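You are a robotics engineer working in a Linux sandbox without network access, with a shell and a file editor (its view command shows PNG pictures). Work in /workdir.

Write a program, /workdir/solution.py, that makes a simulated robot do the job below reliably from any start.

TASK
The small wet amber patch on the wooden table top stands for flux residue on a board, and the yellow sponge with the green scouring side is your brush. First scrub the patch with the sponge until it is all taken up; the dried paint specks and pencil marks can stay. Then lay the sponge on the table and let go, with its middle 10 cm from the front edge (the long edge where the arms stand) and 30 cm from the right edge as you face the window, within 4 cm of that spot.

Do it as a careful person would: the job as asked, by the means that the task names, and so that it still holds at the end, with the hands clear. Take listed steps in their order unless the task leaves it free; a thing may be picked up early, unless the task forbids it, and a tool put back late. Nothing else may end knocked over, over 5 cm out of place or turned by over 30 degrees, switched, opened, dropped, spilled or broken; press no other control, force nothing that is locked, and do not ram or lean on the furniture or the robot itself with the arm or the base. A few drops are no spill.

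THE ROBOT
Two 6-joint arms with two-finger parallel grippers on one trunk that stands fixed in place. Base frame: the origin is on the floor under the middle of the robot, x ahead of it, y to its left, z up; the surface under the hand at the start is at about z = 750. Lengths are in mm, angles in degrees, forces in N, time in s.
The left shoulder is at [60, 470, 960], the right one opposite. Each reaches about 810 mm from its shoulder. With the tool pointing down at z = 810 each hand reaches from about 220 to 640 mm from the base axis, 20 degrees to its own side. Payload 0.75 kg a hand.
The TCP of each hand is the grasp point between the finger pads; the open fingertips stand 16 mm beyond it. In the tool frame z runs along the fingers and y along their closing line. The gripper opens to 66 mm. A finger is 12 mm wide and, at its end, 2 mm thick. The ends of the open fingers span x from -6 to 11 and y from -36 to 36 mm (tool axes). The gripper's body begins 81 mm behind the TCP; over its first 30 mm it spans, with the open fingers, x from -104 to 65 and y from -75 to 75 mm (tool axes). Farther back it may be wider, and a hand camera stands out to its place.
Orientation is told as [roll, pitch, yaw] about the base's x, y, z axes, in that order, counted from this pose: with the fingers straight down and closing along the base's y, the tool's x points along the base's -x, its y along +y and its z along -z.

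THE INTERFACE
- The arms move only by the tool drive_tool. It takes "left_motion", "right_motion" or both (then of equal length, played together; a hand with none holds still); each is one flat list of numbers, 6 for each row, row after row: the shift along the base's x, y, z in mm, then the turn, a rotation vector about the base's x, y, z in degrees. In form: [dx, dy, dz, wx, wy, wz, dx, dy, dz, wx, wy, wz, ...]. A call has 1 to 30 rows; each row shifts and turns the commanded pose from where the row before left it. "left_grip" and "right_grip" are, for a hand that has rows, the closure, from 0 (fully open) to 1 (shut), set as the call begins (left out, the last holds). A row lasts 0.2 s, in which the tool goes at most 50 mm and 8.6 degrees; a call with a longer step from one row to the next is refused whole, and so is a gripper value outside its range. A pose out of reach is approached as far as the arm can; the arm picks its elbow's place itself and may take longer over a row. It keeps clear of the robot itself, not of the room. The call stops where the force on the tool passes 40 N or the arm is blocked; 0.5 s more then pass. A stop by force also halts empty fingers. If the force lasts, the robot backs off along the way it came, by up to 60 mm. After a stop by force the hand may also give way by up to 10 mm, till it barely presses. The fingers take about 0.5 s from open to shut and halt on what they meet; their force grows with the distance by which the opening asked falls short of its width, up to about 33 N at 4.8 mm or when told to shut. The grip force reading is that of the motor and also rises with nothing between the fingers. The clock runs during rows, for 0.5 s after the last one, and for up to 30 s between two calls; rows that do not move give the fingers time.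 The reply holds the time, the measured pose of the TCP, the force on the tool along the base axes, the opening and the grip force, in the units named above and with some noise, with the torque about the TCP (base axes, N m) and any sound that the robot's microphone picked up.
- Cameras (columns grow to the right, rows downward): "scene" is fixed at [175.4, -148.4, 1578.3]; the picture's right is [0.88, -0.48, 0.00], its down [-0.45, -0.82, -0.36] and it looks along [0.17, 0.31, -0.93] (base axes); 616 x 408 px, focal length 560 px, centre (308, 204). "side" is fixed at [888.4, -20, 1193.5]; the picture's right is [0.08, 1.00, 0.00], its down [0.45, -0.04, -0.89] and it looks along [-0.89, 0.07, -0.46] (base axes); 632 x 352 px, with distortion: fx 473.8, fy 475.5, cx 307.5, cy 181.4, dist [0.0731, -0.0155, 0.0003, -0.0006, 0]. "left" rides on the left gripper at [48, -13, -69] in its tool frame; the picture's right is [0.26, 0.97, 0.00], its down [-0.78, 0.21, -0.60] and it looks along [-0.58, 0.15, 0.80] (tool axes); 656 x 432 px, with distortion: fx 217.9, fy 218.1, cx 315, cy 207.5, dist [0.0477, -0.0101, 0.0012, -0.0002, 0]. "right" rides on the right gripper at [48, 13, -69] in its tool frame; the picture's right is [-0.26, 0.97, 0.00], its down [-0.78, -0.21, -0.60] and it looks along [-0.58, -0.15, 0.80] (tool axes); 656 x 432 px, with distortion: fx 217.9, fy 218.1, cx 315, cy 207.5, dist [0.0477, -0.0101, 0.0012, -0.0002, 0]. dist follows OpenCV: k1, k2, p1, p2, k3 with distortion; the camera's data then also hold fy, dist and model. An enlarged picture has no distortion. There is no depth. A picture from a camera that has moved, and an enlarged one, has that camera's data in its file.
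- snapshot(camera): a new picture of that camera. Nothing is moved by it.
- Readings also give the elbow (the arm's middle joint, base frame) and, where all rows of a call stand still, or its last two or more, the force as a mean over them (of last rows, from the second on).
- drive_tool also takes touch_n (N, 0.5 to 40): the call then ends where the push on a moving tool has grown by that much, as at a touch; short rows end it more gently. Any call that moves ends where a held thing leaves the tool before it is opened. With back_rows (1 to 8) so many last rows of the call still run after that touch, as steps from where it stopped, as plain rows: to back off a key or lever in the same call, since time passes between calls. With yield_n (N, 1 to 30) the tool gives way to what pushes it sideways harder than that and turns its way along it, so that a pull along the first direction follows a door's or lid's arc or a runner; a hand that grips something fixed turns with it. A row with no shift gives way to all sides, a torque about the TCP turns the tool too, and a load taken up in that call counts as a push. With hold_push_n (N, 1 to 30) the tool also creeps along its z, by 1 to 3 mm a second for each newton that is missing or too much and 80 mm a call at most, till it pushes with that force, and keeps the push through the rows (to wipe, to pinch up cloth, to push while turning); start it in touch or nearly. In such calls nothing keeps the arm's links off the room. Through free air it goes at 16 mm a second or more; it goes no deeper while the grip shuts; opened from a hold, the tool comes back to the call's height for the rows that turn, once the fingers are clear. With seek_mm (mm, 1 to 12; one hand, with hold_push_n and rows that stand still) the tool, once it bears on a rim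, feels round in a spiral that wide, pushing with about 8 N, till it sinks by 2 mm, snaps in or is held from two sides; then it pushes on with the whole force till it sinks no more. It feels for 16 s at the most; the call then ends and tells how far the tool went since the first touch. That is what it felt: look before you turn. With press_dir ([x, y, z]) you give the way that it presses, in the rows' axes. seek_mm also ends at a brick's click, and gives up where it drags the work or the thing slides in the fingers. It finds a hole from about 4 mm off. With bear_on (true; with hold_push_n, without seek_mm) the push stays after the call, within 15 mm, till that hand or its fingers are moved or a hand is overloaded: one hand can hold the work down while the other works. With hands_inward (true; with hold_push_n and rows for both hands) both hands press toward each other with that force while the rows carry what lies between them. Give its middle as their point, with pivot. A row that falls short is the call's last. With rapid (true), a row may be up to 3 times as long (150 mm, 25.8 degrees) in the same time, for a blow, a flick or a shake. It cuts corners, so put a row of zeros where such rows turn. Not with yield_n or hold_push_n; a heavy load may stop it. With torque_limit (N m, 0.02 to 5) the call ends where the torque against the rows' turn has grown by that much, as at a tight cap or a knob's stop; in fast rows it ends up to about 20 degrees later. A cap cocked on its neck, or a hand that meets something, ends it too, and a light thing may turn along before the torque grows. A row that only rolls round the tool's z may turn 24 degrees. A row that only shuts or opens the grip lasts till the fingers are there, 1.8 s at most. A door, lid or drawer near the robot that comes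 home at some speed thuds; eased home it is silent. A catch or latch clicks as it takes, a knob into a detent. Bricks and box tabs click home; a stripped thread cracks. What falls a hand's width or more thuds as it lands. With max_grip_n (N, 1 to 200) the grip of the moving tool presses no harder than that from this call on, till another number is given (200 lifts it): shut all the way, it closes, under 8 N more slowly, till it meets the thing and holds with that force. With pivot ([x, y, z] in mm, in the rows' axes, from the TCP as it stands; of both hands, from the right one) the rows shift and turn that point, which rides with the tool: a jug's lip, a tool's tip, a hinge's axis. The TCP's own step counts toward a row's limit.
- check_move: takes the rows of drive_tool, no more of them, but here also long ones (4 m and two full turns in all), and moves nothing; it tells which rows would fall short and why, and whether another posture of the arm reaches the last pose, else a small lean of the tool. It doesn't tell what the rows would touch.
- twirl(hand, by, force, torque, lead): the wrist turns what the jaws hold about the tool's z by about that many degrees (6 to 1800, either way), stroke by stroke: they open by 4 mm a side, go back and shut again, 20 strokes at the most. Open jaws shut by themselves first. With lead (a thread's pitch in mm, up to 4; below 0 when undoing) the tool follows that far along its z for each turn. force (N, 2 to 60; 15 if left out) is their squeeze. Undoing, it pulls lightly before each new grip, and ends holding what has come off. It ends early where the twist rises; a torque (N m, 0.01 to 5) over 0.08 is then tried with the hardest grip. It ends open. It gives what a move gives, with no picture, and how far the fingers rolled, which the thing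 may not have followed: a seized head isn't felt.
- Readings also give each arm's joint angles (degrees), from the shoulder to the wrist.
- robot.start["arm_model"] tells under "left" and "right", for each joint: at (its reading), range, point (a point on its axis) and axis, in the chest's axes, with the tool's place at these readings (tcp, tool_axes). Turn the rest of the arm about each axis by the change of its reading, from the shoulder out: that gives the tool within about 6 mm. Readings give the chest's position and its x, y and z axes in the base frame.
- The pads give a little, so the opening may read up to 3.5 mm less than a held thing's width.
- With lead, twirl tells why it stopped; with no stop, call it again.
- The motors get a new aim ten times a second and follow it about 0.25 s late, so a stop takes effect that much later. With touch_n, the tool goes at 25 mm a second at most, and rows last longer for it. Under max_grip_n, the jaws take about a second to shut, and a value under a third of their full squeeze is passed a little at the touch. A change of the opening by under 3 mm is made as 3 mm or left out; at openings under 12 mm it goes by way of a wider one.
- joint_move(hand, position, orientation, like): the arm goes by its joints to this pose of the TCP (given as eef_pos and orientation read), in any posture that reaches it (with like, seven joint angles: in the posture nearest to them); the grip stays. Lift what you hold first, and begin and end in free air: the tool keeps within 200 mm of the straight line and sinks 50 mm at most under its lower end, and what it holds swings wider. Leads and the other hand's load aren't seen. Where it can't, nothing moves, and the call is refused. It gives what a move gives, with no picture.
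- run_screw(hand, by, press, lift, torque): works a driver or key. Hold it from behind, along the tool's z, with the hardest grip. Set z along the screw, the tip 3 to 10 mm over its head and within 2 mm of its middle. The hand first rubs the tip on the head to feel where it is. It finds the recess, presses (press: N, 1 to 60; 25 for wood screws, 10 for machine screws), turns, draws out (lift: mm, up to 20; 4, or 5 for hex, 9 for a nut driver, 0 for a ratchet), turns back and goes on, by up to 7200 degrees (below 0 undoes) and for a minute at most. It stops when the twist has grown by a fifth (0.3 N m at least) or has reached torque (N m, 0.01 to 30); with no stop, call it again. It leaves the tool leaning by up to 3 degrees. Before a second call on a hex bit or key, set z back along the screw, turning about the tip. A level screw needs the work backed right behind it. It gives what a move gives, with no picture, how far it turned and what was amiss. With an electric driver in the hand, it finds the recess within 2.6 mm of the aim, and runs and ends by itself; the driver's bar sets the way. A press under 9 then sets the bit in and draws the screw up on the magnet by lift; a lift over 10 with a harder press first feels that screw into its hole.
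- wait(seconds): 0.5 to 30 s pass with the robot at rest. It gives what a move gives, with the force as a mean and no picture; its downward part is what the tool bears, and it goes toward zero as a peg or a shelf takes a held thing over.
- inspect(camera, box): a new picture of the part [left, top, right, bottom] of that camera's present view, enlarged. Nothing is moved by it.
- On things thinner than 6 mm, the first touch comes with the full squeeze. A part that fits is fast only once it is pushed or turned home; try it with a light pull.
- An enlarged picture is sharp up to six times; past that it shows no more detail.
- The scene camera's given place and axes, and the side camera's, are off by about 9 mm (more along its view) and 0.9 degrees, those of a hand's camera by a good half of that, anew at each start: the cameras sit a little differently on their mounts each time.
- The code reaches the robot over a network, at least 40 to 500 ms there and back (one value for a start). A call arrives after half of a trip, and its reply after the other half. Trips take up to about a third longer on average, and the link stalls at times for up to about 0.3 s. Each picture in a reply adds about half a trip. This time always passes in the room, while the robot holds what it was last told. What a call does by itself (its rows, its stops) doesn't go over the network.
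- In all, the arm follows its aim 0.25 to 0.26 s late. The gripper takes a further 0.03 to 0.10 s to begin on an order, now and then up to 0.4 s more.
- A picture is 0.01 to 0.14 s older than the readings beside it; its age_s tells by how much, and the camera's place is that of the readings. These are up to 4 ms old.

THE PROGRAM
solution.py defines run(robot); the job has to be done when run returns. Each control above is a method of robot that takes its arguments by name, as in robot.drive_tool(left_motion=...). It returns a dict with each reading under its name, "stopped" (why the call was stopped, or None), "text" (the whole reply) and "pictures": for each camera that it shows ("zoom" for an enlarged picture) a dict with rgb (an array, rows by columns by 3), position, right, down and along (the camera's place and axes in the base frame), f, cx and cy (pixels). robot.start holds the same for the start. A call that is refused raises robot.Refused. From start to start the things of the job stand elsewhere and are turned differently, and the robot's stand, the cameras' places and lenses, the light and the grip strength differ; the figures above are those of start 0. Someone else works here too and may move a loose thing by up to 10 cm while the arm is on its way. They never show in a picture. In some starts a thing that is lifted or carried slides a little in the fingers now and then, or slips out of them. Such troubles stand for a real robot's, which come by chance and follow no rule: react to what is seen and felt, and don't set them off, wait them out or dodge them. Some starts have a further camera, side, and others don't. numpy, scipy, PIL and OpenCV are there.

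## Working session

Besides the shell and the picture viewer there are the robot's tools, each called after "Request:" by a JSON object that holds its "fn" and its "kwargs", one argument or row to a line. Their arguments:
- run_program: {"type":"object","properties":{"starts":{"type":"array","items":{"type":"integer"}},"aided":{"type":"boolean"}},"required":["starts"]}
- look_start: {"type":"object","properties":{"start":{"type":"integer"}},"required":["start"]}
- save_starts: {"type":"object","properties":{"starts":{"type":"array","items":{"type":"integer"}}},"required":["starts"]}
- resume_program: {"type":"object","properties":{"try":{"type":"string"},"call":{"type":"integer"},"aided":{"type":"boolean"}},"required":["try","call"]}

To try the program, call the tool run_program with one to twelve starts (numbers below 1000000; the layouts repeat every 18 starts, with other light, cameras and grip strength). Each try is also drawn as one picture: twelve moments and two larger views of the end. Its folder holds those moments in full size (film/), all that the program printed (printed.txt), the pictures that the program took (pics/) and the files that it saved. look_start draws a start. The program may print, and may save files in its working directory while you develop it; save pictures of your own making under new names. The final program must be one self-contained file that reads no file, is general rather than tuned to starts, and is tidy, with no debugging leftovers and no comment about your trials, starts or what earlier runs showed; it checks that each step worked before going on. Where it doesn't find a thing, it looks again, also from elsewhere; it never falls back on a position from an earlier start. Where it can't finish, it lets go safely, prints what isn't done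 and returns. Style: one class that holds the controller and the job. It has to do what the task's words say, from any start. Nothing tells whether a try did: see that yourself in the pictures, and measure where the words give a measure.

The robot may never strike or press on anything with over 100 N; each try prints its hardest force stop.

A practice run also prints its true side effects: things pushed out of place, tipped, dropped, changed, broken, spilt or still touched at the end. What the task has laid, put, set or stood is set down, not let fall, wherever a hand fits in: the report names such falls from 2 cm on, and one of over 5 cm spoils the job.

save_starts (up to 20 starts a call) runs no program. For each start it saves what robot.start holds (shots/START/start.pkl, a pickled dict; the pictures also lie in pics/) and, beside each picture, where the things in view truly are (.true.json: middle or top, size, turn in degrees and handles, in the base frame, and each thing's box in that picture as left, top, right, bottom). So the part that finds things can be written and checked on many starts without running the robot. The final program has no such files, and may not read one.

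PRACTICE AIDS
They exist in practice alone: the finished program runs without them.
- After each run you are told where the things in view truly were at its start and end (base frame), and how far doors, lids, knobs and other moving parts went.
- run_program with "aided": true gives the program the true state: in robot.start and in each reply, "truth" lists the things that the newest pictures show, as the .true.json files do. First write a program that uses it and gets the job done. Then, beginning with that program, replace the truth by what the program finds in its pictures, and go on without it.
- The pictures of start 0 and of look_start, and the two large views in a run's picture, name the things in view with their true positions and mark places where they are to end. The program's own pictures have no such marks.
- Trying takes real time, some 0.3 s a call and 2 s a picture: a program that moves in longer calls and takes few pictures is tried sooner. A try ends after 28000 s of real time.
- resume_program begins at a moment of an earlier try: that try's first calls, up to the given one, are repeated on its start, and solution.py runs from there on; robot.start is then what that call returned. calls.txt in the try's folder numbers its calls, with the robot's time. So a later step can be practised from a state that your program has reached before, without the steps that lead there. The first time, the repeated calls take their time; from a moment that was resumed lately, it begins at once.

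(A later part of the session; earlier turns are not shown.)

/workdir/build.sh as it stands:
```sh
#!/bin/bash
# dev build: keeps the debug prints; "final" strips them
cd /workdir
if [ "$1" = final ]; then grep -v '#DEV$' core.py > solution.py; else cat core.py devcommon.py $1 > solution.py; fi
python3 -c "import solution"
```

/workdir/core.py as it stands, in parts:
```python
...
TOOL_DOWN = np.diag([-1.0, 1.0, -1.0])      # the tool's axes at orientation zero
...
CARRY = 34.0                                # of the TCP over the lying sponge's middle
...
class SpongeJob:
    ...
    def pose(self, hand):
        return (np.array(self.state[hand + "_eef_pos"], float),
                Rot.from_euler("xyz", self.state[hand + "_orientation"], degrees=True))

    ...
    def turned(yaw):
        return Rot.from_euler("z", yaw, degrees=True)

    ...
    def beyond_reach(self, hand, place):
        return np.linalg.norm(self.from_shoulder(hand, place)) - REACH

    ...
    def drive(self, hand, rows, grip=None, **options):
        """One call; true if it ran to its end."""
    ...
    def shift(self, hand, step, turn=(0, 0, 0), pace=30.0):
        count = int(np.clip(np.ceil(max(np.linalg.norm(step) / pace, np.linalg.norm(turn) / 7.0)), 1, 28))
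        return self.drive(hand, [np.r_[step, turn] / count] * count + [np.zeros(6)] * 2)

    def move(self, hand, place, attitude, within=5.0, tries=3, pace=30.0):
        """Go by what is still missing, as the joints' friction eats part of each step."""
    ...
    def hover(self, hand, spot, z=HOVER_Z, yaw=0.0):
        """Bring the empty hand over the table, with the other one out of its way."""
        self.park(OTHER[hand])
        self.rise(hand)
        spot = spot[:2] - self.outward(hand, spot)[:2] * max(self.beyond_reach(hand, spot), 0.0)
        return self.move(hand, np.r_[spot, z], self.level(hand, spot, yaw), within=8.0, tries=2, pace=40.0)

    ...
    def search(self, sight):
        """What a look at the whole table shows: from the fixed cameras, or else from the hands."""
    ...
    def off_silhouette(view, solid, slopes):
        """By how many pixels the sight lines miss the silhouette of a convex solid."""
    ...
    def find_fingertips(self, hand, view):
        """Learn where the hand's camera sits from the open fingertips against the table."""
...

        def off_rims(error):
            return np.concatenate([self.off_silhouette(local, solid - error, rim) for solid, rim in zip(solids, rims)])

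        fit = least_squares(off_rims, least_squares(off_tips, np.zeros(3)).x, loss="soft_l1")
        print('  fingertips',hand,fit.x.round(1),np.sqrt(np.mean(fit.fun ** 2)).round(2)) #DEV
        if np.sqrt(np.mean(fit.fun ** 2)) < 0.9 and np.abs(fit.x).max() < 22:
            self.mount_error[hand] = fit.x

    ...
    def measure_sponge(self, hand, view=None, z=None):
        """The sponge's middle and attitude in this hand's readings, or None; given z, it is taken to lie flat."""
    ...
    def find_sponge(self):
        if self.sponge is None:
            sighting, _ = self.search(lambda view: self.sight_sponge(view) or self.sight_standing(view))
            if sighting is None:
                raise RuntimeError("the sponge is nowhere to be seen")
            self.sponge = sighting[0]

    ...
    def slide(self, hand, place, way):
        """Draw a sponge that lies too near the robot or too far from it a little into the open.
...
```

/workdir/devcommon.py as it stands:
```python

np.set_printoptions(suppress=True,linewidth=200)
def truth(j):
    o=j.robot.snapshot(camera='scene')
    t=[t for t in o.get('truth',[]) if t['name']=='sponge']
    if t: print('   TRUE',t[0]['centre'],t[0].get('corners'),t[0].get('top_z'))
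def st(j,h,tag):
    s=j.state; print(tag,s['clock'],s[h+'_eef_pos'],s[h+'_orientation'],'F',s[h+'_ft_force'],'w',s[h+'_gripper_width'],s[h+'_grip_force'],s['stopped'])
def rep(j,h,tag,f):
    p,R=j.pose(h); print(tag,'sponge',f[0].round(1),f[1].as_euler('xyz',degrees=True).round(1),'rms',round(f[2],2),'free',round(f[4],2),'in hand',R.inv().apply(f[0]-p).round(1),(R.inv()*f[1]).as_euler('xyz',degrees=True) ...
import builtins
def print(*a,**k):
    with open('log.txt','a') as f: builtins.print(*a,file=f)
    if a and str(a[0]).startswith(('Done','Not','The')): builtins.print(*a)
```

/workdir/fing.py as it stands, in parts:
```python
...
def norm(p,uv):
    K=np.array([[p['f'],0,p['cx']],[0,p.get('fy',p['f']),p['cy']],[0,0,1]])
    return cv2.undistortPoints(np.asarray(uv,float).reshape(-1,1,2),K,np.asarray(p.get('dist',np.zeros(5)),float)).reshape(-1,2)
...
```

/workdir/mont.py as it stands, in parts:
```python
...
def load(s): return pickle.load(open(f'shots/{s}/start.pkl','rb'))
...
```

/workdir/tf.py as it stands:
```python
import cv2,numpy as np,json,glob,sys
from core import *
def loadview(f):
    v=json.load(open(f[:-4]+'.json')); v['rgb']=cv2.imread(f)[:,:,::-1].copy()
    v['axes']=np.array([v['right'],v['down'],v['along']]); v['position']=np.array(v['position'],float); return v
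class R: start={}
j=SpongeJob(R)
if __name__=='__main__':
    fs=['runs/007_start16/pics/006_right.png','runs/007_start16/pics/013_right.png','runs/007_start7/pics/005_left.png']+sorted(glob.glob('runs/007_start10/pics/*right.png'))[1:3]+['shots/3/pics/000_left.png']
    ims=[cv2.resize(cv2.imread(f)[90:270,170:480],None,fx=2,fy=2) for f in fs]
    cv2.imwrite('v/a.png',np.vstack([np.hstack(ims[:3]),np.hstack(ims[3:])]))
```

Request:
{"fn": "run_program", "kwargs": {
  "starts": [29,14,22],
  "aided": true
}}

```text
start 29: the program ran to its end; ended at 596 s after 456 calls; force stops 0; side effects: none; picture: runs/027_start29/film.png
truly, at the start (base frame, mm): sponge middle [330.0, -100.0, 766.0]; painting table top [600.0, 350.0, 750.0], turned -90.0 degrees; round brush middle [552.0, 137.0, 760.0], turned 0.0 degrees; fine brush middle [552.0, 115.0, 759.0], turned 0.0 degrees; thick brush middle [551.0, 93.0, 761.0], turned 0.0 degrees; jar cap middle [519.0, 374.0, 783.0], turned -55.0 degrees; brush rest middle [595.0, 115.0, 758.0], turned -90.0 degrees; shape worksheet middle [575.0, -150.0, 750.0], its own corners [[465.0, -5.0, 750.0], [475.0, -302.0, 750.0], [685.0, -295.0, 750.0], [675.0, 2.0, 750.0]], 100% lying open; jar cap middle [572.0, 356.0, 783.0], turned 147.0 degrees; paint jar middle [572.0, 356.0, 768.0], turned 147.0 degrees; letter worksheet middle [587.0, 359.0, 750.0], its own corners [[482.0, 507.0, 750.0], [482.0, 210.0, 750.0], [692.0, 210.0, 750.0], [692.0, 507.0, 750.0]], 100% lying open; paint jar middle [537.0, 434.0, 768.0], turned -90.0 degrees; paint jar middle [604.0, 435.0, 768.0], turned -90.0 degrees; rinsing glass middle [750.0, 135.0, 796.0], turned -90.0 degrees
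truly, at the end (base frame, mm): sponge middle [304.0, -50.0, 766.0]; painting table top [600.0, 350.0, 750.0], turned -90.0 degrees; jar cap middle [519.0, 374.0, 783.0], turned -55.0 degrees; paint jar middle [519.0, 374.0, 768.0], turned -55.0 degrees; paint jar middle [537.0, 434.0, 768.0], turned -90.0 degrees; jar cap middle [572.0, 356.0, 783.0], turned 147.0 degrees; paint jar middle [571.0, 435.0, 768.0], turned -90.0 degrees; paint jar middle [572.0, 356.0, 768.0], turned 147.0 degrees; letter worksheet middle [587.0, 359.0, 750.0], its own corners [[482.0, 507.0, 750.0], [482.0, 210.0, 750.0], [692.0, 210.0, 750.0], [692.0, 507.0, 750.0]], 100% lying open
The sponge clings to the fingers; setting it down again.
The sponge clings to the fingers; setting it down again.

start 14: the program ran to its end; ended at 653 s after 472 calls; force stops 0; side effects: none; picture: runs/027_start14/film.png
truly, at the start (base frame, mm): sponge middle [404.0, -118.0, 766.0]; painting table top [600.0, 350.0, 750.0], turned -90.0 degrees; fine brush middle [551.0, 115.0, 759.0], turned 0.0 degrees; round brush middle [551.0, 137.0, 760.0], turned 0.0 degrees; shape worksheet middle [575.0, -150.0, 750.0], its own corners [[465.0, -5.0, 750.0], [475.0, -302.0, 750.0], [685.0, -295.0, 750.0], [675.0, 2.0, 750.0]], 100% lying open; thick brush middle [551.0, 93.0, 761.0], turned 0.0 degrees; brush rest middle [595.0, 115.0, 758.0], turned -90.0 degrees; jar cap middle [519.0, 374.0, 783.0], turned -55.0 degrees; paint jar middle [519.0, 374.0, 768.0], turned -55.0 degrees; jar cap middle [572.0, 356.0, 783.0], turned 148.0 degrees; paint jar middle [572.0, 356.0, 768.0], turned 148.0 degrees; letter worksheet middle [587.0, 359.0, 750.0], its own corners [[482.0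, 507.0, 750.0], [482.0, 210.0, 750.0], [692.0, 210.0, 750.0], [692.0, 507.0, 750.0]], 100% lying open; paint jar middle [537.0, 434.0, 768.0], turned -90.0 degrees; paint jar middle [570.0, 435.0, 768.0], turned -90.0 degrees; rinsing glass middle [750.0, 135.0, 796.0], turned -90.0 degrees; paint jar middle [603.0, 436.0, 768.0], turned -90.0 degrees
truly, at the end (base frame, mm): 
The sponge clings to the fingers; setting it down again.
The sponge clings to the fingers; setting it down again.

start 22: the program ran to its end; ended at 646 s after 472 calls; force stops 0; side effects: none; picture: runs/027_start22/film.png
truly, at the start (base frame, mm): sponge middle [409.0, -106.0, 766.0]; painting table top [650.0, 350.0, 750.0], turned -90.0 degrees; fine brush middle [601.0, 115.0, 759.0], turned 0.0 degrees; round brush middle [601.0, 137.0, 760.0], turned 0.0 degrees; thick brush middle [601.0, 93.0, 761.0], turned 0.0 degrees; shape worksheet middle [625.0, -150.0, 750.0], its own corners [[515.0, -5.0, 750.0], [525.0, -302.0, 750.0], [735.0, -295.0, 750.0], [725.0, 2.0, 750.0]], 100% lying open; brush rest middle [645.0, 115.0, 758.0], turned -90.0 degrees; jar cap middle [569.0, 374.0, 783.0], turned -55.0 degrees; paint jar middle [569.0, 374.0, 768.0], turned -55.0 degrees; jar cap middle [622.0, 356.0, 783.0], turned 148.0 degrees; paint jar middle [622.0, 356.0, 768.0], turned 148.0 degrees; letter worksheet middle [637.0, 359.0, 750.0], its own corners [[532.0, 507.0, 750.0], [532.0, 210.0, 750.0], [742.0, 210.0, 750.0], [742.0, 507.0, 750.0]], 100% lying open
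truly, at the end (base frame, mm): sponge middle [282.0, -22.0, 766.0]; letter worksheet middle [637.0, 359.0, 750.0], its own corners [[532.0, 507.0, 750.0], [532.0, 210.0, 750.0], [742.0, 210.0, 750.0], [742.0, 507.0, 750.0]], 100% lying open
The sponge clings to the fingers; setting it down again.
The sponge clings to the fingers; setting it down again.
The sponge clings to the fingers; setting it down again.
```

```bash
cd /workdir; for d in runs/027_start*; do echo $d; cat $d/res.txt | cut -c1-190; done
```

```text
runs/027_start14
A r  -0.9 -0.4 -10.4 |  0.8  -1.0   2.6 ok shift [-1.   1.4  0.4] hand [3. 0.] 
B r   1.4 -0.6  -8.2 |  0.3  -0.6  -2.4 ok shift [-1.4  0.5  0.1] hand [66.  1.] none moved [64.6 -0.6  5.2]
A r  -2.2 -0.5 -10.2 |  0.3  -1.3   3.3 CLING shift False hand [1. 0.] 
B r  18.1 -1.2  -7.4 | -0.3  -0.8  -0.7 ok shift [-0.2  3.2  0.3] hand [72.  3.] -50.2  1.0 -15.6 | -0.3   1.0  -1.3 moved [67.8  0.3  9.4]
A l  -8.4  0.3  -7.3 |  0.3  -0.2  -5.1 ok shift [-5.1 -3.2  0. ] hand [-3. -9.] 
B l  10.7 -1.1  -5.1 | -1.2  -0.9  -3.6 ok shift [-10.3   1.6  -1. ] hand [56. -4.] none moved [62.3 -1.6 22. ]
A l   0.2 -0.1  -7.4 |  1.4  -1.0  -2.0 ok shift [-3.8 -5.1 -0.1] hand [ -3. -12.] 
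B l  11.0  0.2 -11.2 |  0.9  -1.0   1.1 ok shift [22.6 -5.9  4.9] hand [ 62. -10.] -26.4 -1.9 -10.7 |  0.6  -0.8   4.4 moved [63.5  0.   3.9]
A r  -0.2 -0.4  -8.7 | -0.0   0.3  -1.2 ok shift [-0.2  0.8 -0.1] hand [4. 2.] 
B r  -0.6 -0.2 -10.8 |  0.1  -1.1   1.6 ok shift [0.7 0.  0.4] hand [66.  2.] none moved [63.4 -0.3  5.1]
A r  -0.2 -0.8  -8.2 | -0.4  -1.3   1.9 ok shift [0.1 0.9 0. ] hand [1. 3.] 
B r   1.6 -0.4  -8.8 | -0.3  -0.5  -1.4 ok shift [-1.5  0.2 -0.1] hand [63.  3.] none moved [61.   0.7 -4.7]
runs/027_start22
A r  -0.3 -0.0  -9.9 |  0.5   0.8   1.5 ok shift [-1.2  1.9  0.4] hand [2. 3.] 
B r   2.4  0.1  -7.8 |  1.0  -0.4  -0.5 ok shift [-2.1 -0.3 -0.2] hand [69.  2.] none moved [66.8  0.7 12.8]
A r   2.0  0.3 -10.2 | -0.5  -0.1   0.4 ok shift [-1.2  2.1 -0. ] hand [1. 5.] 
B r   3.0 -0.2  -8.8 |  0.3  -0.7  -2.6 CLING shift False hand [65.  0.]   3.9  0.1 -10.4 | -1.4   7.2  -2.7 moved [66.3  0.3  9.4]
A r   9.6 -1.0  -7.7 |  0.6  -1.2  -3.1 ok shift [-2.   1.9  0.1] hand [1. 3.] 
A l   4.7  1.1 -12.8 | -0.2   0.3   2.6 ok shift [0.7 1.7 0.2] hand [5. 4.] 
B l   3.7  1.0  -7.9 | -0.5  -1.0   0.2 ok shift [-3.8 -1.3 -0.1] hand [71.  4.] none moved [67.5  0.3  8.4]
A l  -2.9  0.9  -8.3 |  0.1  -0.4   0.3 CLING shift False hand [-1. -0.] 
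B l  16.5  0.8  -7.3 |  0.5  -1.0  -0.0 ok shift [-16.5  -1.   -0.3] hand [71.  3.] none moved [68.4  0.8  8.2]
A r  -2.0 -0.1 -10.0 |  1.2   0.5  -0.5 ok shift [-1.6  5.9  0.5] hand [5. 2.] 
B r   1.0  1.0 -10.8 | -0.8  -0.2   5.6 CLING shift False hand [65. -0.]   1.8  0.6 -11.6 |  0.2   4.2   5.6 moved [64.1 -0.4  6.3]
A r   1.4  0.7  -8.6 | -0.7  -0.6   4.3 ok shift [ 0.4  2.7 -0.1] hand [-0.  5.] 
B r   2.5  0.5 -10.8 | -0.7   0.2   1.5 ok shift [-2.3 -1.   0.1] hand [63.  5.] none moved [61.8  1.   4.2]
runs/027_start29
A r   6.4 -0.1  -3.2 |  0.7  -1.6  -0.0 ok shift [-1.7  3.6 -0.3] hand [-1.  6.] 
B r   1.8  1.0  -8.5 | -0.3  -1.0   4.2 ok shift [-1.5 -1.7  0.3] hand [66.  6.] none moved [64.8 -0.1  2.2]
A r   3.4  0.7  -6.0 |  0.2  -1.8   3.5 CLING shift False hand [-1.  0.] 
B r  15.6  0.7 -10.1 | -0.3  -0.7   0.6 ok shift [-15.3  -1.4  -0. ] hand [69.  8.] none moved [70.   1.4 16.8]
A l  -3.8  0.9  -8.5 | -1.2   0.5  -0.4 CLING shift False hand [0. 1.] 
B l  13.6  0.4  -9.5 | -1.8   0.8  -1.6 ok shift [0.1 0.1 2.1] hand [61.  1.] -51.7  0.6 -22.0 | -2.2   3.2  -1.3 moved [65.8  0.1 15.9]
A l   1.0  1.1  -6.7 | -0.4  -1.0   1.6 ok shift [-6.4  2.5  0. ] hand [-0.  1.] 
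B l  -0.1  0.2  -6.8 | -0.6  -0.6  -0.8 ok shift [ 0.2 -0.2  1.8] hand [74. -2.] none moved [72.3 -0.9 18.4]
A r  -3.3  0.2  -8.0 |  0.7  -0.5   1.0 ok shift [-1.2  2.9  0.1] hand [-0.  5.] 
B r   1.3 -0.1  -9.2 |  0.7  -0.9  -0.9 ok shift [-1.  -0.4  0.2] hand [71.  5.] none moved [69.4  0.5 17.3]
A r   0.1  0.5  -6.9 | -0.8  -0.7   4.0 ok shift [-2.3  3.3 -0.1] hand [0. 9.] 
B r   3.5  0.4  -5.5 |  0.1  -1.6   0.1 ok shift [-3.3 -0.7  0.3] hand [64.  6.] none moved [65.6 -0.3  2.3]
```

```bash
cd /workdir && grep -h -B1 -A1 "clings" runs/02[0-7]_start*/log.txt | grep -v -e clings -e '^--' | sed -e 's/.*rms/rms/' -e 's/gripped .* w /   w /' | paste - - | cut -c1-110; echo; echo "non-cling withdraw:"; grep -h -A1 "^slack" runs/02[0-6]_start*/log.txt | grep "in hand" | sed -e 's/.*in hand//' | awk '{printf "%s;", $0} END {print ""}' | tr -s ' ' | cut -c1-2500
```

```text
rms 0.36 in hand [ 10.8   1.4 -36.8] [5.2 9.8 0.7]	   w 43.9 5.7 None
rms 0.44 in hand [ 11.1   0.7 -32.4] [-1.6 13.9  5.2]	   w 45.3 5.9 None
rms 0.42 in hand [ -0.6   5.4 -37.7] [14.9  4.9  6.5]	   w 45.8 5.8 None
rms 0.65 in hand [  2.3   0.4 -16.6] [-4.8  8.6  6. ]	   w 44.4 6.0 None
rms 0.3 in hand [  1.5   4.1 -35.9] [11.7  1.3 -0.9]	   w 45.2 5.7 None
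rms 0.27 in hand [ -0.8   3.9 -38.7] [13.2  5.4  3. ]	   w 47.0 5.8 None
rms 0.29 in hand [ -5.8  -3.9 -35. ] [-10.   -0.1   1. ]	   w 47.5 5.6 None
rms 0.5 in hand [  7.6  -0.4 -35.1] [ 0.7 15.  -0.4]	   w 47.5 5.6 None
rms 0.44 in hand [  5.1  -4.9 -38.3] [-17.    1.7   5.1]	   w 45.5 6.1 None
rms 0.42 in hand [  9.   -2.7 -37.4] [-5.7  8.7 -0. ]	   w 48.3 5.7 None
rms 0.56 in hand [ 15.8  -3.9 -33. ] [ -7.4   7.5 -16.4]	   w 23.5 5.9 None
rms 0.44 in hand [  5.3  -5.1 -39. ] [-15.8  -0.3   3.9]	   w 45.8 4.8 None
rms 0.39 in hand [  8.6  -0.6 -35.2] [-3.8  8.8  1.2]	   w 40.0 7.3 None
rms 0.38 in hand [  0.3  -5.5 -39. ] [-19.    2.6   1.6]	   w 41.0 7.1 None
rms 0.31 in hand [  6.   -4.8 -37.7] [-13.4  -0.3   2.5]	   w 47.0 5.4 None
rms 0.35 in hand [ -6.1  -0.9 -29. ] [-3.6  9.8 -6.7]	   w 39.7 5.2 None
rms 0.36 in hand [ -1.7  -2.9 -34.4] [-10.1   7.4  -4.9]	   w 44.0 5.7 None
rms 0.33 in hand [  3.8   5.  -37.2] [13.4  3.  -1.8]	   w 47.3 5.7 None
rms 0.47 in hand [  2.1   0.3 -12.7] [ 3.6 15.2  6.1]	   w 44.2 6.1 None
rms 0.42 in hand [  7.3   0.6 -34.3] [-0.4 12.3  1. ]	   w 40.2 7.2 None
rms 0.3 in hand [  2.   -3.8 -36.8] [-13.5   4.    1.9]	   w 40.2 7.5 None

non-cling withdraw:
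 [ 2.4 -1.1 -48.4] [-3.6 1.1 -0.1]; [ 1.2 0.3 -46.1] [0.1 1.8 0.2]; [ 1.7 -1.3 -48.7] [-3.2 1.7 1.2]; [ -2.4 -1.2 -48.4] [-0.9 -0.3 -0.3]; [ -1.7 -0.2 -40. ] [-1.4 -0.8 -0.4]; [ 4.6 -0.7 -49.5] [-0.6 1.6 -1.2]; [ 5. 0.2 -41.2] [ 0.6 -0.2 0.1]; [ 4. -0.5 -44.2] [ 0.1 -0.7 -2.3]; [ -3.3 0.2 -45.9] [-1.9 1. 0.7]; [ 10.8 1.4 -36.8] [5.2 9.8 0.7]; [ 20.2 0.5 -50.2] [ 0.2 -0.4 0.8]; [ 4.1 -0.3 -42.1] [-0.3 0.8 -1.9]; [ 5.7 -2.7 -48.5] [ 0. -1. -1.5]; [ 4.8 -1.4 -38.3] [-1.2 -2. -1.3]; [ 1. -0.7 -44. ] [ 0.3 0. -0.6]; [ 5.8 -2.6 -47.2] [-1. -0.2 -4. ]; [ 11.1 0.7 -32.4] [-1.6 13.9 5.2]; [ 18.1 0.4 -44.5] [0.4 0.5 1.6]; [ 3.1 -0.1 -47.9] [-0.5 0.5 0.8]; [ 1.1 0.2 -44.5] [ 0.6 -0.9 -2.6]; [ -0.6 5.4 -37.7] [14.9 4.9 6.5]; [ 1.5 3.2 -43.7] [-0.1 0.5 -0.1]; [ 3.2 1.7 -49.5] [-0.3 -0.2 3.2]; [ -1.8 0.6 -42.9] [0.6 0.9 0.1]; [ -0.9 -0.8 -46.9] [-1.3 -0.1 1.3]; [ -3.5 -0.8 -47.5] [-1.1 -0.4 0.2]; [ 7.9 4.7 -45.8] [-0.9 1.5 -7. ]; [ 0.2 -1.1 -48.1] [-0.1 0.3 1.4]; [ 1.7 0.2 -46.2] [-0.7 1.3 -0.1]; [ -3.1 -0.8 -49.6] [-0.9 1.4 -2.7]; [ 6.3 0.5 -49.2] [-1.3 0.2 1.8]; [ -0.9 -1.1 -47. ] [-1.9 0.5 -0.9]; [ 3.8 0.9 -42.1] [ 0.9 -0.6 1.3]; [ -2.7 -0.6 -46.2] [-1.9 0.4 -0.7]; [ -3.6 1.6 -43.4] [ 1.1 -0.2 -0.2]; [ -4.4 -0.6 -47.5] [-0.1 0.3 0.7]; [ 1.5 4.1 -35.9] [11.7 1.3 -0.9]; [ 9.2 1.7 -49.5] [-0.2 0.6 -1.2]; [ 0. -0.1 -41.4] [-0.9 1.1 -0.6]; [ 4.9 -0.3 -40.5] [ 1.1 -0.9 0.1]; [ -1.4 0.8 -49.1] [-0.3 1. 2.1]; [ -1.8 1.3 -41.7] [ 0.9 -0.6 0.5]; [ -0.8 3.9 -38.7] [13.2 5.4 3. ]; [ 11.3 -1. -45. ] [-0.6 -0.2 2.2]; [ -1.7 -0.8 -47.3] [ 0.4 -0.9 2.4]; [ -5.8 -3.9 -35. ] [-10. -0.1 1. ]; [ -2.8 -1.1 -37.9] [-1.1 1. 3.2]; [ -5.9 -1.6 -53.9] [ 0.5 0.1 -2.8]; [ 7.6 -0.4 -35.1] [ 0.7 15. -0.4]; [ 1.9 -0.8 -45.2] [-0.2 0.4 -0.6]; [ -1.2 -0.6 -45.6] [-0.6 1. -0.5]; [ 1.4 0.5 -46.3] [-0.3 1.1 1.6]; [ 5.1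 -4.9 -38.3] [-17. 1.7 5.1]; [ 16.5 -1.3 -45.7] [-1.2 1.7 -0.7]; [ 3.8 0.4 -45.7] [-0.8 0.3 -1.5]; [ -2.6 -0.5 -43.2] [-0.6 0.1 -0.6]; [ 1.6 -0.6 -46. ] [-1. 0.1 -0.4]; [ 1.1 -0.9 -45.4] [ 0. -0.5 1.3]; [ 0.7 0.2 -45. ] [-0.5 0.6 1.4]; [ -0.7 -0.9 -45.2] [-0.8 0.6 -2. ]; [ 0.4 -0.1 -44.8] [ 0.1 -1.1 1. ]; [ 9. -2.7 -37.4] [-5.7 8.7 -0. ]; [ 24.7 -0.1 -42.2] [-0.1 -1.9 1.7]; [ -0.7 0.2 -47.3] [ 0.6 -0.7 1.1]; [ -8.3 0.2 -46.7] [-0.7 0.6 -1.2]; [ 15.8 -3.9 -33. ] [ -7.4 7.5 -16.4]; [ 2.8 0.2 -45.8] [-0.3 -0.5 -0.9]; [ 5.3 -5.1 -39. ] [-15.8 -0.3 3.9]; [ 15.6 -0.1 -48.3] [-0.1 0.2 -1.4]; [ 8.6 -0.6 -35.2] [-3.8 8.8 1.2]; [ 16.7 0.9 -45.3] [ 1. -0.2 0.7]; [ 0.3 -5.5 -39. ] [-19. 2.6 1.6]; [ 1
```

```bash
cd /workdir && cat > e1.py <<'E'
class X(SpongeJob):
    n=0; drops=()
    def carry(self,hand,spot,yaw=0.0):
        self.n+=1
        if self.n in self.drops and self.holder:
            here,now=self.pose(hand); goal=np.r_[spot[:2],self.sponge[2]+CARRY]
            self.move(hand,np.r_[(here[:2]+goal[:2])/2,goal[2]+4],now,4.0,2,20.0)
            self.drive(hand,np.zeros((4,6)),grip=0.0); self.shift(hand,[0,0,22.]); self.shift(hand,[0,0,10.]); self.drive(hand,np.zeros((8,6)),grip=1.0)
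            st(self,hand,'EMULATED DROP')
        return super().carry(hand,spot,yaw)
def run(robot):
    j=X(robot); x=robot.start['truth']
    sp=[t for t in x if t['name']=='sponge'][0]['centre']
    if sp[0]>420:
        j.find_sponge(); h='right'
        for i in range(7):
            j.hover(h,j.sponge); s=j.measure_sponge(h)
            if not s: break
            j.sponge=s[0]
            if j.beyond_reach(h,s[0])>52: break
            j.slide(h,s[0],np.array([0.74,0.67,0]))
        print('The far sponge',j.sponge,j.beyond_reach(h,j.sponge)); j.sponge=None
    else: j.drops=(2,6,11,17)
    j.run()
E
cat exp.py e1.py > x.py; ./build.sh x.py
```

```text
(no output)
```

Request:
{"fn": "run_program", "kwargs": {
  "starts": [39,41],
  "aided": true
}}

```text
start 39: the program ran to its end; ended at 666 s after 418 calls; force stops 0; side effects: none; picture: runs/028_start39/film.png
truly, at the start (base frame, mm): sponge middle [426.0, -70.0, 766.0]; painting table top [650.0, 350.0, 750.0], turned -90.0 degrees; fine brush middle [602.0, 115.0, 759.0], turned 0.0 degrees; round brush middle [602.0, 137.0, 760.0], turned 0.0 degrees; thick brush middle [601.0, 93.0, 761.0], turned 0.0 degrees; brush rest middle [645.0, 115.0, 758.0], turned -90.0 degrees; jar cap middle [569.0, 374.0, 783.0], turned -55.0 degrees; paint jar middle [569.0, 374.0, 768.0], turned -55.0 degrees; jar cap middle [622.0, 356.0, 783.0], turned 147.0 degrees; shape worksheet middle [625.0, -150.0, 750.0], its own corners [[515.0, -5.0, 750.0], [525.0, -302.0, 750.0], [735.0, -295.0, 750.0], [725.0, 2.0, 750.0]], 100% lying open; paint jar middle [622.0, 356.0, 768.0], turned 147.0 degrees; letter worksheet middle [637.0, 359.0, 750.0], its own corners [[532.0, 507.0, 750.0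], [532.0, 210.0, 750.0], [742.0, 210.0, 750.0], [742.0, 507.0, 750.0]], 100% lying open; paint jar middle [587.0, 434.0, 768.0], turned -90.0 degrees; rinsing glass middle [800.0, 135.0, 796.0], turned -90.0 degrees
truly, at the end (base frame, mm): 
The far sponge [491.01343377  -2.4024185  767.07433079] 55.94031033937597
The sponge clings to the fingers; setting it down again.
The sponge lies 99 mm from the front edge and 301 mm from the right edge.
Done: the patch is gone and the sponge is on its spot.

start 41: the program ran to its end; ended at 374 s after 239 calls; force stops 0; side effects: none; picture: runs/028_start41/film.png
truly, at the start (base frame, mm): sponge middle [353.0, -151.0, 766.0]; painting table top [600.0, 400.0, 750.0], turned -90.0 degrees; fine brush middle [552.0, 165.0, 759.0], turned 0.0 degrees; thick brush middle [552.0, 143.0, 761.0], turned 0.0 degrees; round brush middle [552.0, 187.0, 760.0], turned 0.0 degrees; brush rest middle [595.0, 165.0, 758.0], turned -90.0 degrees; jar cap middle [519.0, 424.0, 783.0], turned -55.0 degrees; shape worksheet middle [575.0, -100.0, 750.0], its own corners [[465.0, 45.0, 750.0], [475.0, -252.0, 750.0], [685.0, -245.0, 750.0], [675.0, 52.0, 750.0]], 100% lying open; jar cap middle [572.0, 406.0, 783.0], turned 147.0 degrees; paint jar middle [519.0, 424.0, 768.0], turned -55.0 degrees; paint jar middle [572.0, 406.0, 768.0], turned 147.0 degrees; letter worksheet middle [587.0, 409.0, 750.0], its own corners [[482.0, 557.0, 750.0], [482.0, 260.0, 750.0], [692.0, 260.0, 750.0], [692.0, 557.0, 750.0]], 100% lying open; rinsing glass middle [750.0, 185.0, 796.0], turned -90.0 degrees; paint jar middle [537.0, 484.0, 768.0], turned -90.0 degrees; mixing dish middle [775.0, 65.0, 765.0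], turned -90.0 degrees; paint jar middle [571.0, 485.0, 768.0], turned -90.0 degrees
truly, at the end (base frame, mm): 
The sponge has slipped; taking it up anew.
The sponge has slipped; taking it up anew.
The sponge has slipped; taking it up anew.
The sponge lies 115 mm from the front edge and 317 mm from the right edge.
Done: the patch is gone and the sponge is on its spot.
```

```bash
cd /workdir; python3 brief.py runs/028_start*/log.txt | cut -c1-420; python3 verify.py runs/028_start*
```

```text
##### runs/028_start39/log.txt
SLIDE right [427 -72 767] on796/26 dr793/26 SLIDE right [441 -58 767] on797/26 dr795/26 SLIDE right [456 -43 767] on796/26 dr793/26 SLIDE right [469 -30 766] on795/26 dr793/26 SLIDE right [481 -16 766] on794/26 dr792/26 
The far sponge [491.01343377 -2.4024185 767.07433079] 55.94031033937597 fingertips left [-12.4 3.1 -20.7] 7.37 fingertips left [-13.5 6.9 14.7] 8.59 
PICK left [487 9 766] 
PICK right [488 -9 770] SLIDE right [492 -3 767] on794/26 dr790/26 
PICK right [478 -17 767] SLIDE right [474 -22 766] on793/26 dr791/26 
PICK right [460 -37 766] SLIDE right [454 -44 767] on796/26 dr792/26 
PICK right [440 -59 767] d13/14/9 <-0 -1 -13|2 -1|0.6> gr781/36 ca803/32 LAY right [310 10] 0 0 do777/34 
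PICK right [310 10 768] d13/13/10 <1 -0 -8|0 0|0.4> gr776/40 LAY right [310 10] 0 0 do774/38 
PICK right [310 9 768] d8/9/11 <1 -0 -14|1 -1|0.8> gr781/37 LAY right [310 10] 0 0 do776/35 
PICK right [311 12 768] d12/13/11 <1 0 -14|-1 1|0.4> gr781/38 LAY right [310 10] 0 0 do776/35 <8 0 -34|0 15|0.4> 
The sponge clings to the fingers; setting it down again. gr777/39 LAY right [310 10] 0 0 do774/36 
PICK left [319 26 768] d12/13/11 <1 0 -13|-0 0|0.3> gr781/36 sc785/34(-4) sc781/34(-2) sc780/34(-1) sc780/34(-0) sc778/34(2) sc778/34(2) sc778/34(1) sc779/34(0) sc778/34(2) res 0.0034 amber 0 film 9 maxyellow 0.015 LAY left [310 -10] 0 0 do776/35 SURVEY [313.1 -10.5 767.5] [ 68.9 358.1] 
PICK right [313 -10 767] d11/12/10 <1 -1 -10|-0 -0|0.3> gr778/39 LAY right [344 -69] 0 0 do775/37 SURVEY [343.1 -69.4 766.6] [ 99.2 300.9]  Done 
##### runs/028_start41/log.txt
fingertips left [5.2 2 2.4] 0.92 fingertips left [5.2 2.3 2.3] 0.94 
PICK right [ 349 -154 766] d13/12/11 <0 -0 -13|-0 -2|0.3> gr778/38 LAY right [310 10] 0 0 EM820/0 ca802/0 
The sponge has slipped; taking it up anew. sl802/0 
PICK right [335 -71 763] d12/10/11 <-1 -0 -12|-0 -2|0.3> gr777/38 LAY right [310 10] 0 0 do774/37 
PICK left [309 9 765] fingertips left [5 2 2.1] 0.94 fingertips left [5.2 2.1 2.4] 0.92 fingertips left [5.3 2.3 2.2] 0.91 fingertips left [-11.9 2.9 -23.2] 12.76 
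PICK left [312 16 768] fingertips left [5.3 2.3 2 ] 0.99 fingertips left [5.5 2 2.2] 0.93 fingertips left [5.4 2 2.3] 0.89 d12/12/11 <-0 1 -12|0 0|0.4> gr778/38 EM836/0 ca800/0 
The sponge has slipped; taking it up anew. sl800/0 
PICK left [344 79 772] d11/12/11 <-1 1 -13|0 -0|0.3> gr780/37 sc785/35(-6) sc782/35(-5) sc780/35(-3) sc779/35(-2) sc777/35(0) sc777/35(1) sc777/35(1) sc777/35(0) res 0.0036 amber 0 film 0 maxyellow 0.016 LAY left [310 -10] 0 0 EM826/0 ca800/0 
The sponge has slipped; taking it up anew. sl800/0 left 283.6 no sighting fills 0.0 
PICK left [331 167 764] d13/13/12 <-1 0 -14|-0 -1|0.4> gr781/37 LAY left [310 -10] 0 0 ca803/33 do776/34 SURVEY [304.8 -1.6 764.3] [115.4 317.2]  Done 
39 layout 3 goal [340 -70] end [342. -67.] miss 3 first looks off by [1, 19, 40]
41 layout 5 goal [290 -20] end [302.  -3.] miss 21 first looks off by [2, 0, 0]
```

View /workdir/runs/028_start39/film.png

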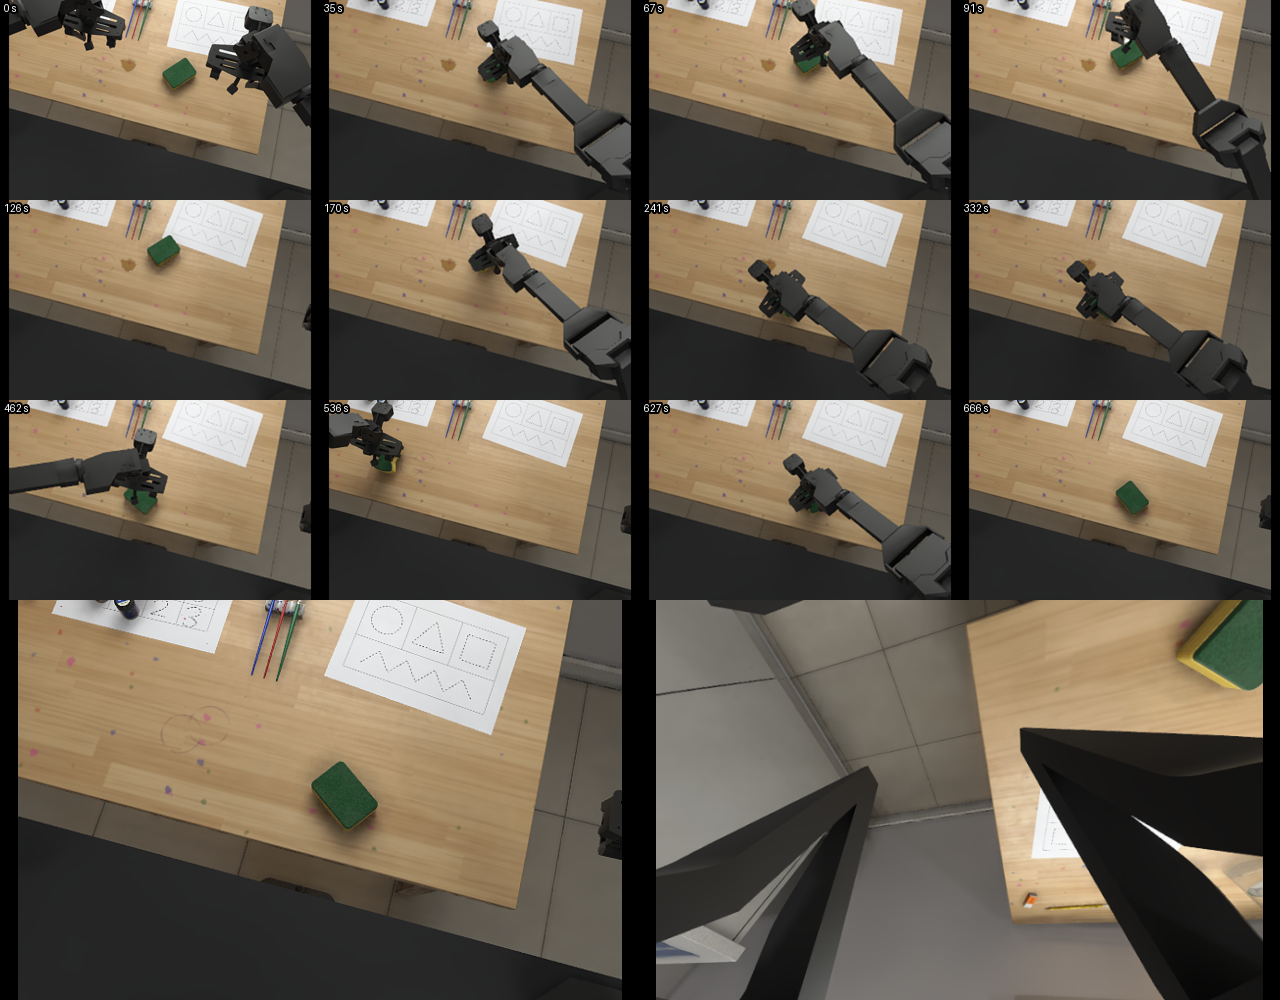

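```bash
cd /workdir && grep -h fingertips runs/02[0-8]_start*/log.txt | awk '{print $NF}' | sort -n | tr '\n' ' '; echo; ls shots | tr '\n' ' '; echo; ls runs/028_start41/pics/*left.png | head -3; python3 - <<'E'
import cv2,numpy as np,glob
fs=sorted(glob.glob('runs/028_start41/pics/*left.png'))[1:3]+sorted(glob.glob('runs/028_start39/pics/*left.png'))[1:3]
ims=[cv2.resize(cv2.imread(f)[100:260,170:460],None,fx=2.5,fy=2.5,interpolation=cv2.INTER_CUBIC) for f in fs]
cv2.imwrite('v/a.png',np.vstack([np.hstack(ims[:2]),np.hstack(ims[2:])]))
E
```

```text
0.12 0.13 0.13 0.14 0.14 0.14 0.14 0.15 0.16 0.16 0.16 0.17 0.18 0.18 0.19 0.19 0.2 0.2 0.21 0.21 0.21 0.21 0.23 0.23 0.23 0.23 0.24 0.24 0.25 0.25 0.25 0.25 0.26 0.26 0.27 0.28 0.28 0.29 0.29 0.29 0.32 0.34 0.35 0.37 0.37 0.39 0.4 0.45 0.45 0.47 0.52 0.56 0.59 0.89 0.91 0.92 0.92 0.93 0.94 0.94 0.99 7.37 8.59 12.76 
0 1 10 108 109 11 110 111 112 113 114 115 116 117 118 119 12 120 121 122 123 124 125 126 127 128 129 13 130 131 132 133 134 135 136 137 138 139 14 140 141 142 143 15 16 17 2 3 4 5 6 7 8 9 
runs/028_start41/pics/000_left.png
runs/028_start41/pics/006_left.png
runs/028_start41/pics/008_left.png
```

View /workdir/v/a.png

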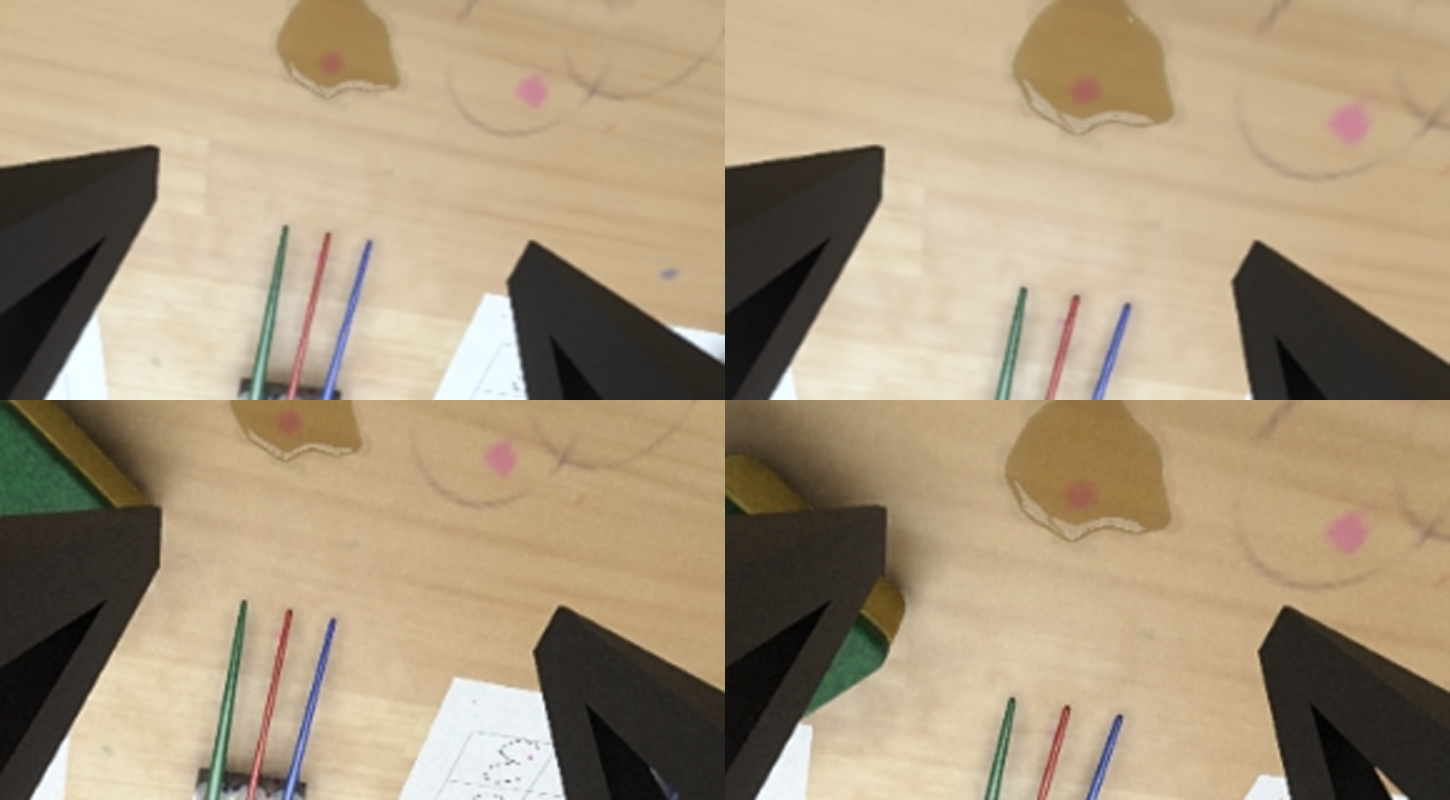

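```bash
cd /workdir && cat > tm.py <<'E'
from tf import *
import core,io,contextlib,re,collections
from multiprocessing import Pool
def fit(f):
    v=loadview(f); hand='left' if 'left' in f else 'right'
    # tool pose from the camera's given mount
    s=1 if hand=='left' else -1
    A=np.array([[0.26*s,0.97,0],[-0.78,0.21*s,-0.6],[-0.58,0.15*s,0.8]]); A=MOUNT[hand][1]
    tool=v['axes'].T@A; place=v['position']-tool@MOUNT[hand][0]
    k=SpongeJob(R); k.state={hand+'_eef_pos':place,hand+'_orientation':Rot.from_matrix(tool@TOOL_DOWN).as_euler('xyz',degrees=True)}
    b=io.StringIO()
    with contextlib.redirect_stdout(b): k.find_fingertips(hand,v)
    m=re.search(r'\[(.*)\] (\S+)',b.getvalue())
    return (f,hand,np.array(m[1].split(),float),float(m[2])) if m else None
import pickle
s0=pickle.load(open('shots/0/start.pkl','rb')); MOUNT={}
for h in ('left','right'):
    v=s0['pictures'][h]; tool=Rot.from_euler('xyz',s0[h+'_orientation'],degrees=True).as_matrix()@TOOL_DOWN
    MOUNT[h]=((np.array(v['position'])-s0[h+'_eef_pos'])@tool,np.array([v['right'],v['down'],v['along']])@tool)
if __name__=='__main__':
    fs=sorted(glob.glob('shots/*/pics/000_left.png')+glob.glob('shots/*/pics/000_right.png'))
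    with Pool(4) as p: r=[x for x in p.map(fit,fs) if x]
    print(len(fs),sorted(round(x[3],2) for x in r)[50:])
    fs=[f for d in sorted(glob.glob('runs/02[138]_start*')) for f in sorted(glob.glob(d+'/pics/*_left.png')+glob.glob(d+'/pics/*_right.png'))]
    with Pool(4) as p: r=[x for x in p.map(fit,fs) if x]
    g=collections.defaultdict(list)
    for x in r: g[x[0].split('/')[1],x[1]].append(x)
    bins=collections.defaultdict(list)
    for k,xs in g.items():
        best=np.median([x[2] for x in sorted(xs,key=lambda x:x[3])[:5]],axis=0)
        for x in xs: bins[np.searchsorted([.3,.6,.9,1.2,1.5,1.8,2.5,4],x[3])].append(np.linalg.norm(x[2]-best))
    for b in sorted(bins): print([.3,.6,.9,1.2,1.5,1.8,2.5,4,99][b],len(bins[b]),np.percentile(bins[b],[50,90,100]).round(1))
E
python3 tm.py
```

```text
108 [0.45, 0.45, 0.45, 0.46, 0.48, 0.48, 0.5, 0.5, 0.54, 0.56, 0.57, 0.57, 0.61, 0.62, 0.63, 0.65, 0.74, 0.77, 0.78, 0.78, 0.85, 0.95, 1.0, 1.02, 1.06, 1.14, 1.63, 1.81, 1.94, 1.96, 2.06, 2.31, 2.36, 2.37, 2.48, 2.56, 2.77, 3.33, 3.51, 3.73, 4.5, 4.88, 5.2, 5.7, 5.76, 5.84, 6.4, 7.0, 7.08, 7.14, 7.31, 7.42, 7.43, 7.77, 7.89, 8.05, 8.6, 9.35]
0.3 199 [0.1 0.4 1.1]
0.6 111 [0.2 0.7 1.5]
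0.9 28 [0.2 0.6 1.1]
1.2 8 [0.2 0.5 0.6]
1.5 3 [ 0.8 12.8 15.9]
1.8 6 [17.7 70.5 72.1]
2.5 1 [3.9 3.9 3.9]
4 20 [ 12.6  69.8 186.4]
99 116 [ 26.8  63.5 274.3]
```

```bash
cd /workdir && python3 - <<'E'
s=open('core.py').read()
def rep(a,b):
    global s
    assert s.count(a)==1,(s.count(a),a)
    s=s.replace(a,b)
rep('''        def off_rims(error):
            return np.concatenate([self.off_silhouette(local, solid - error, rim) for solid, rim in zip(solids, rims)])

        fit = least_squares(off_rims, least_squares(off_tips, np.zeros(3)).x, loss="soft_l1")
''','''        def off_rims(error):
            rolled = dict(local, axes=self.turned(error[3]).as_matrix() @ local["axes"])
            return np.concatenate([self.off_silhouette(rolled, solid - error[:3], rim)
                                   for solid, rim in zip(solids, rims)])

        fit = least_squares(off_rims, np.r_[least_squares(off_tips, np.zeros(3)).x, 0.0], loss="soft_l1")
''')
open('core_t.py','w').write(s)
E
sed -e 's/^from tf import \*/from tf import *\nfrom core_t import */' -e 's/np.linalg.norm(x\[2\]-best))/np.linalg.norm((x[2]-best)[:3]))/' tm.py > tm2.py; cat >> tm2.py <<'E'
    for k,xs in g.items():
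        x=min(xs,key=lambda x:x[3]); print(k[0][4:],k[1][0],x[2],x[3],end='; ')
E
python3 tm2.py
```

```text
108 [0.19, 0.19, 0.2, 0.2, 0.21, 0.21, 0.21, 0.22, 0.22, 0.22, 0.23, 0.23, 0.31, 0.34, 0.38, 0.4, 0.43, 0.45, 0.47, 0.53, 0.67, 0.74, 0.77, 1.0, 1.03, 1.05, 1.66, 1.68, 1.71, 1.71, 1.84, 1.85, 1.86, 1.91, 1.96, 1.96, 2.05, 2.07, 2.15, 2.32, 2.37, 2.37, 2.54, 3.04, 3.2, 3.43, 3.53, 3.54, 3.95, 4.33, 4.33, 5.01, 5.2, 5.42, 5.57, 5.71, 7.13, 8.35]
0.3 333 [0.1 0.5 1.6]
0.6 14 [ 0.6  0.9 18.1]
0.9 2 [15.8 17.1 17.5]
1.2 4 [16.  18.1 19. ]
1.5 4 [11. 54. 72.]
1.8 9 [14.1 64.5 68.5]
2.5 27 [13.5 53.1 65.5]
4 37 [ 10.8  53.1 194. ]
99 62 [ 29.5  59.5 281.8]
start19 l [ 0.5  3.8  2.2 -0. ] 0.11; start19 r [ 1.2  6.9 -5.9 -0.3] 0.15; start20 l [ 6.3  4.  -6.9 -0.2] 0.13; start20 r [ 0.2 -0.3 -0.   0.1] 0.12; start21 l [-3.7 -0.2  0.6  0.2] 0.13; start21 r [-1.8  1.3 -7.8  0.1] 0.11; start22 l [-2.7  1.6  3.2  0.4] 0.13; start22 r [ 0.5  1.  -0.3  0.2] 0.13; start23 l [ 3.8 -2.2 -7.4  0.1] 0.12; start23 r [-4.8 -1.7  7.2  0. ] 0.11; start27 l [-3.4 -4.8  0.8 -0. ] 0.12; start27 r [-4.2  0.   4.8 -0.2] 0.17; start28 l [-0.5  6.5  2.6 -0. ] 0.11; start28 r [ 6.7  0.6 -0.9 -0.5] 0.13; start29 l [ 6.3  1.1 -3.   0.2] 0.13; start29 r [ 2.5  1.   4.1 -0.1] 0.12; start30 l [-0.   5.9  0.6  0.2] 0.12; start30 r [ 0.7  2.  -1.2  0.1] 0.12; start31 l [-1.4 -0.6  0.6  0.1] 0.15; start31 r [-1.3  1.6  0.6  0.4] 0.13; start14 l [-6.  -1.6  5.2 -0.5] 0.12; start14 r [ 4.3 -0.1 -1.8 -0. ] 0.12; start15 l [ 7.3  0.7 -7.2  0.1] 0.14; start15 r [-3.2  3.2 -1.4  0.2] 0.15; start17 l [-5.5 -1.2  2.2 -0.2] 0.15; start17 r [-0.1  4.  -1.4 -0.3] 0.15; start34 l [ 0.9  0.5 -8.3 -0. ] 0.13; start34 r [ 4.5 -2.3 -3.4  0.2] 0.11; start39 l [-2.2  2.   4.2 -0. ] 0.13; start39 r [-5.8 -0.5  6.6  0.1]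 0.11; start41 l [6.1 2.9 2.5 0.9] 0.12; start41 r [ 9.5  0.8 -5.1  0.4] 0.14; 
```

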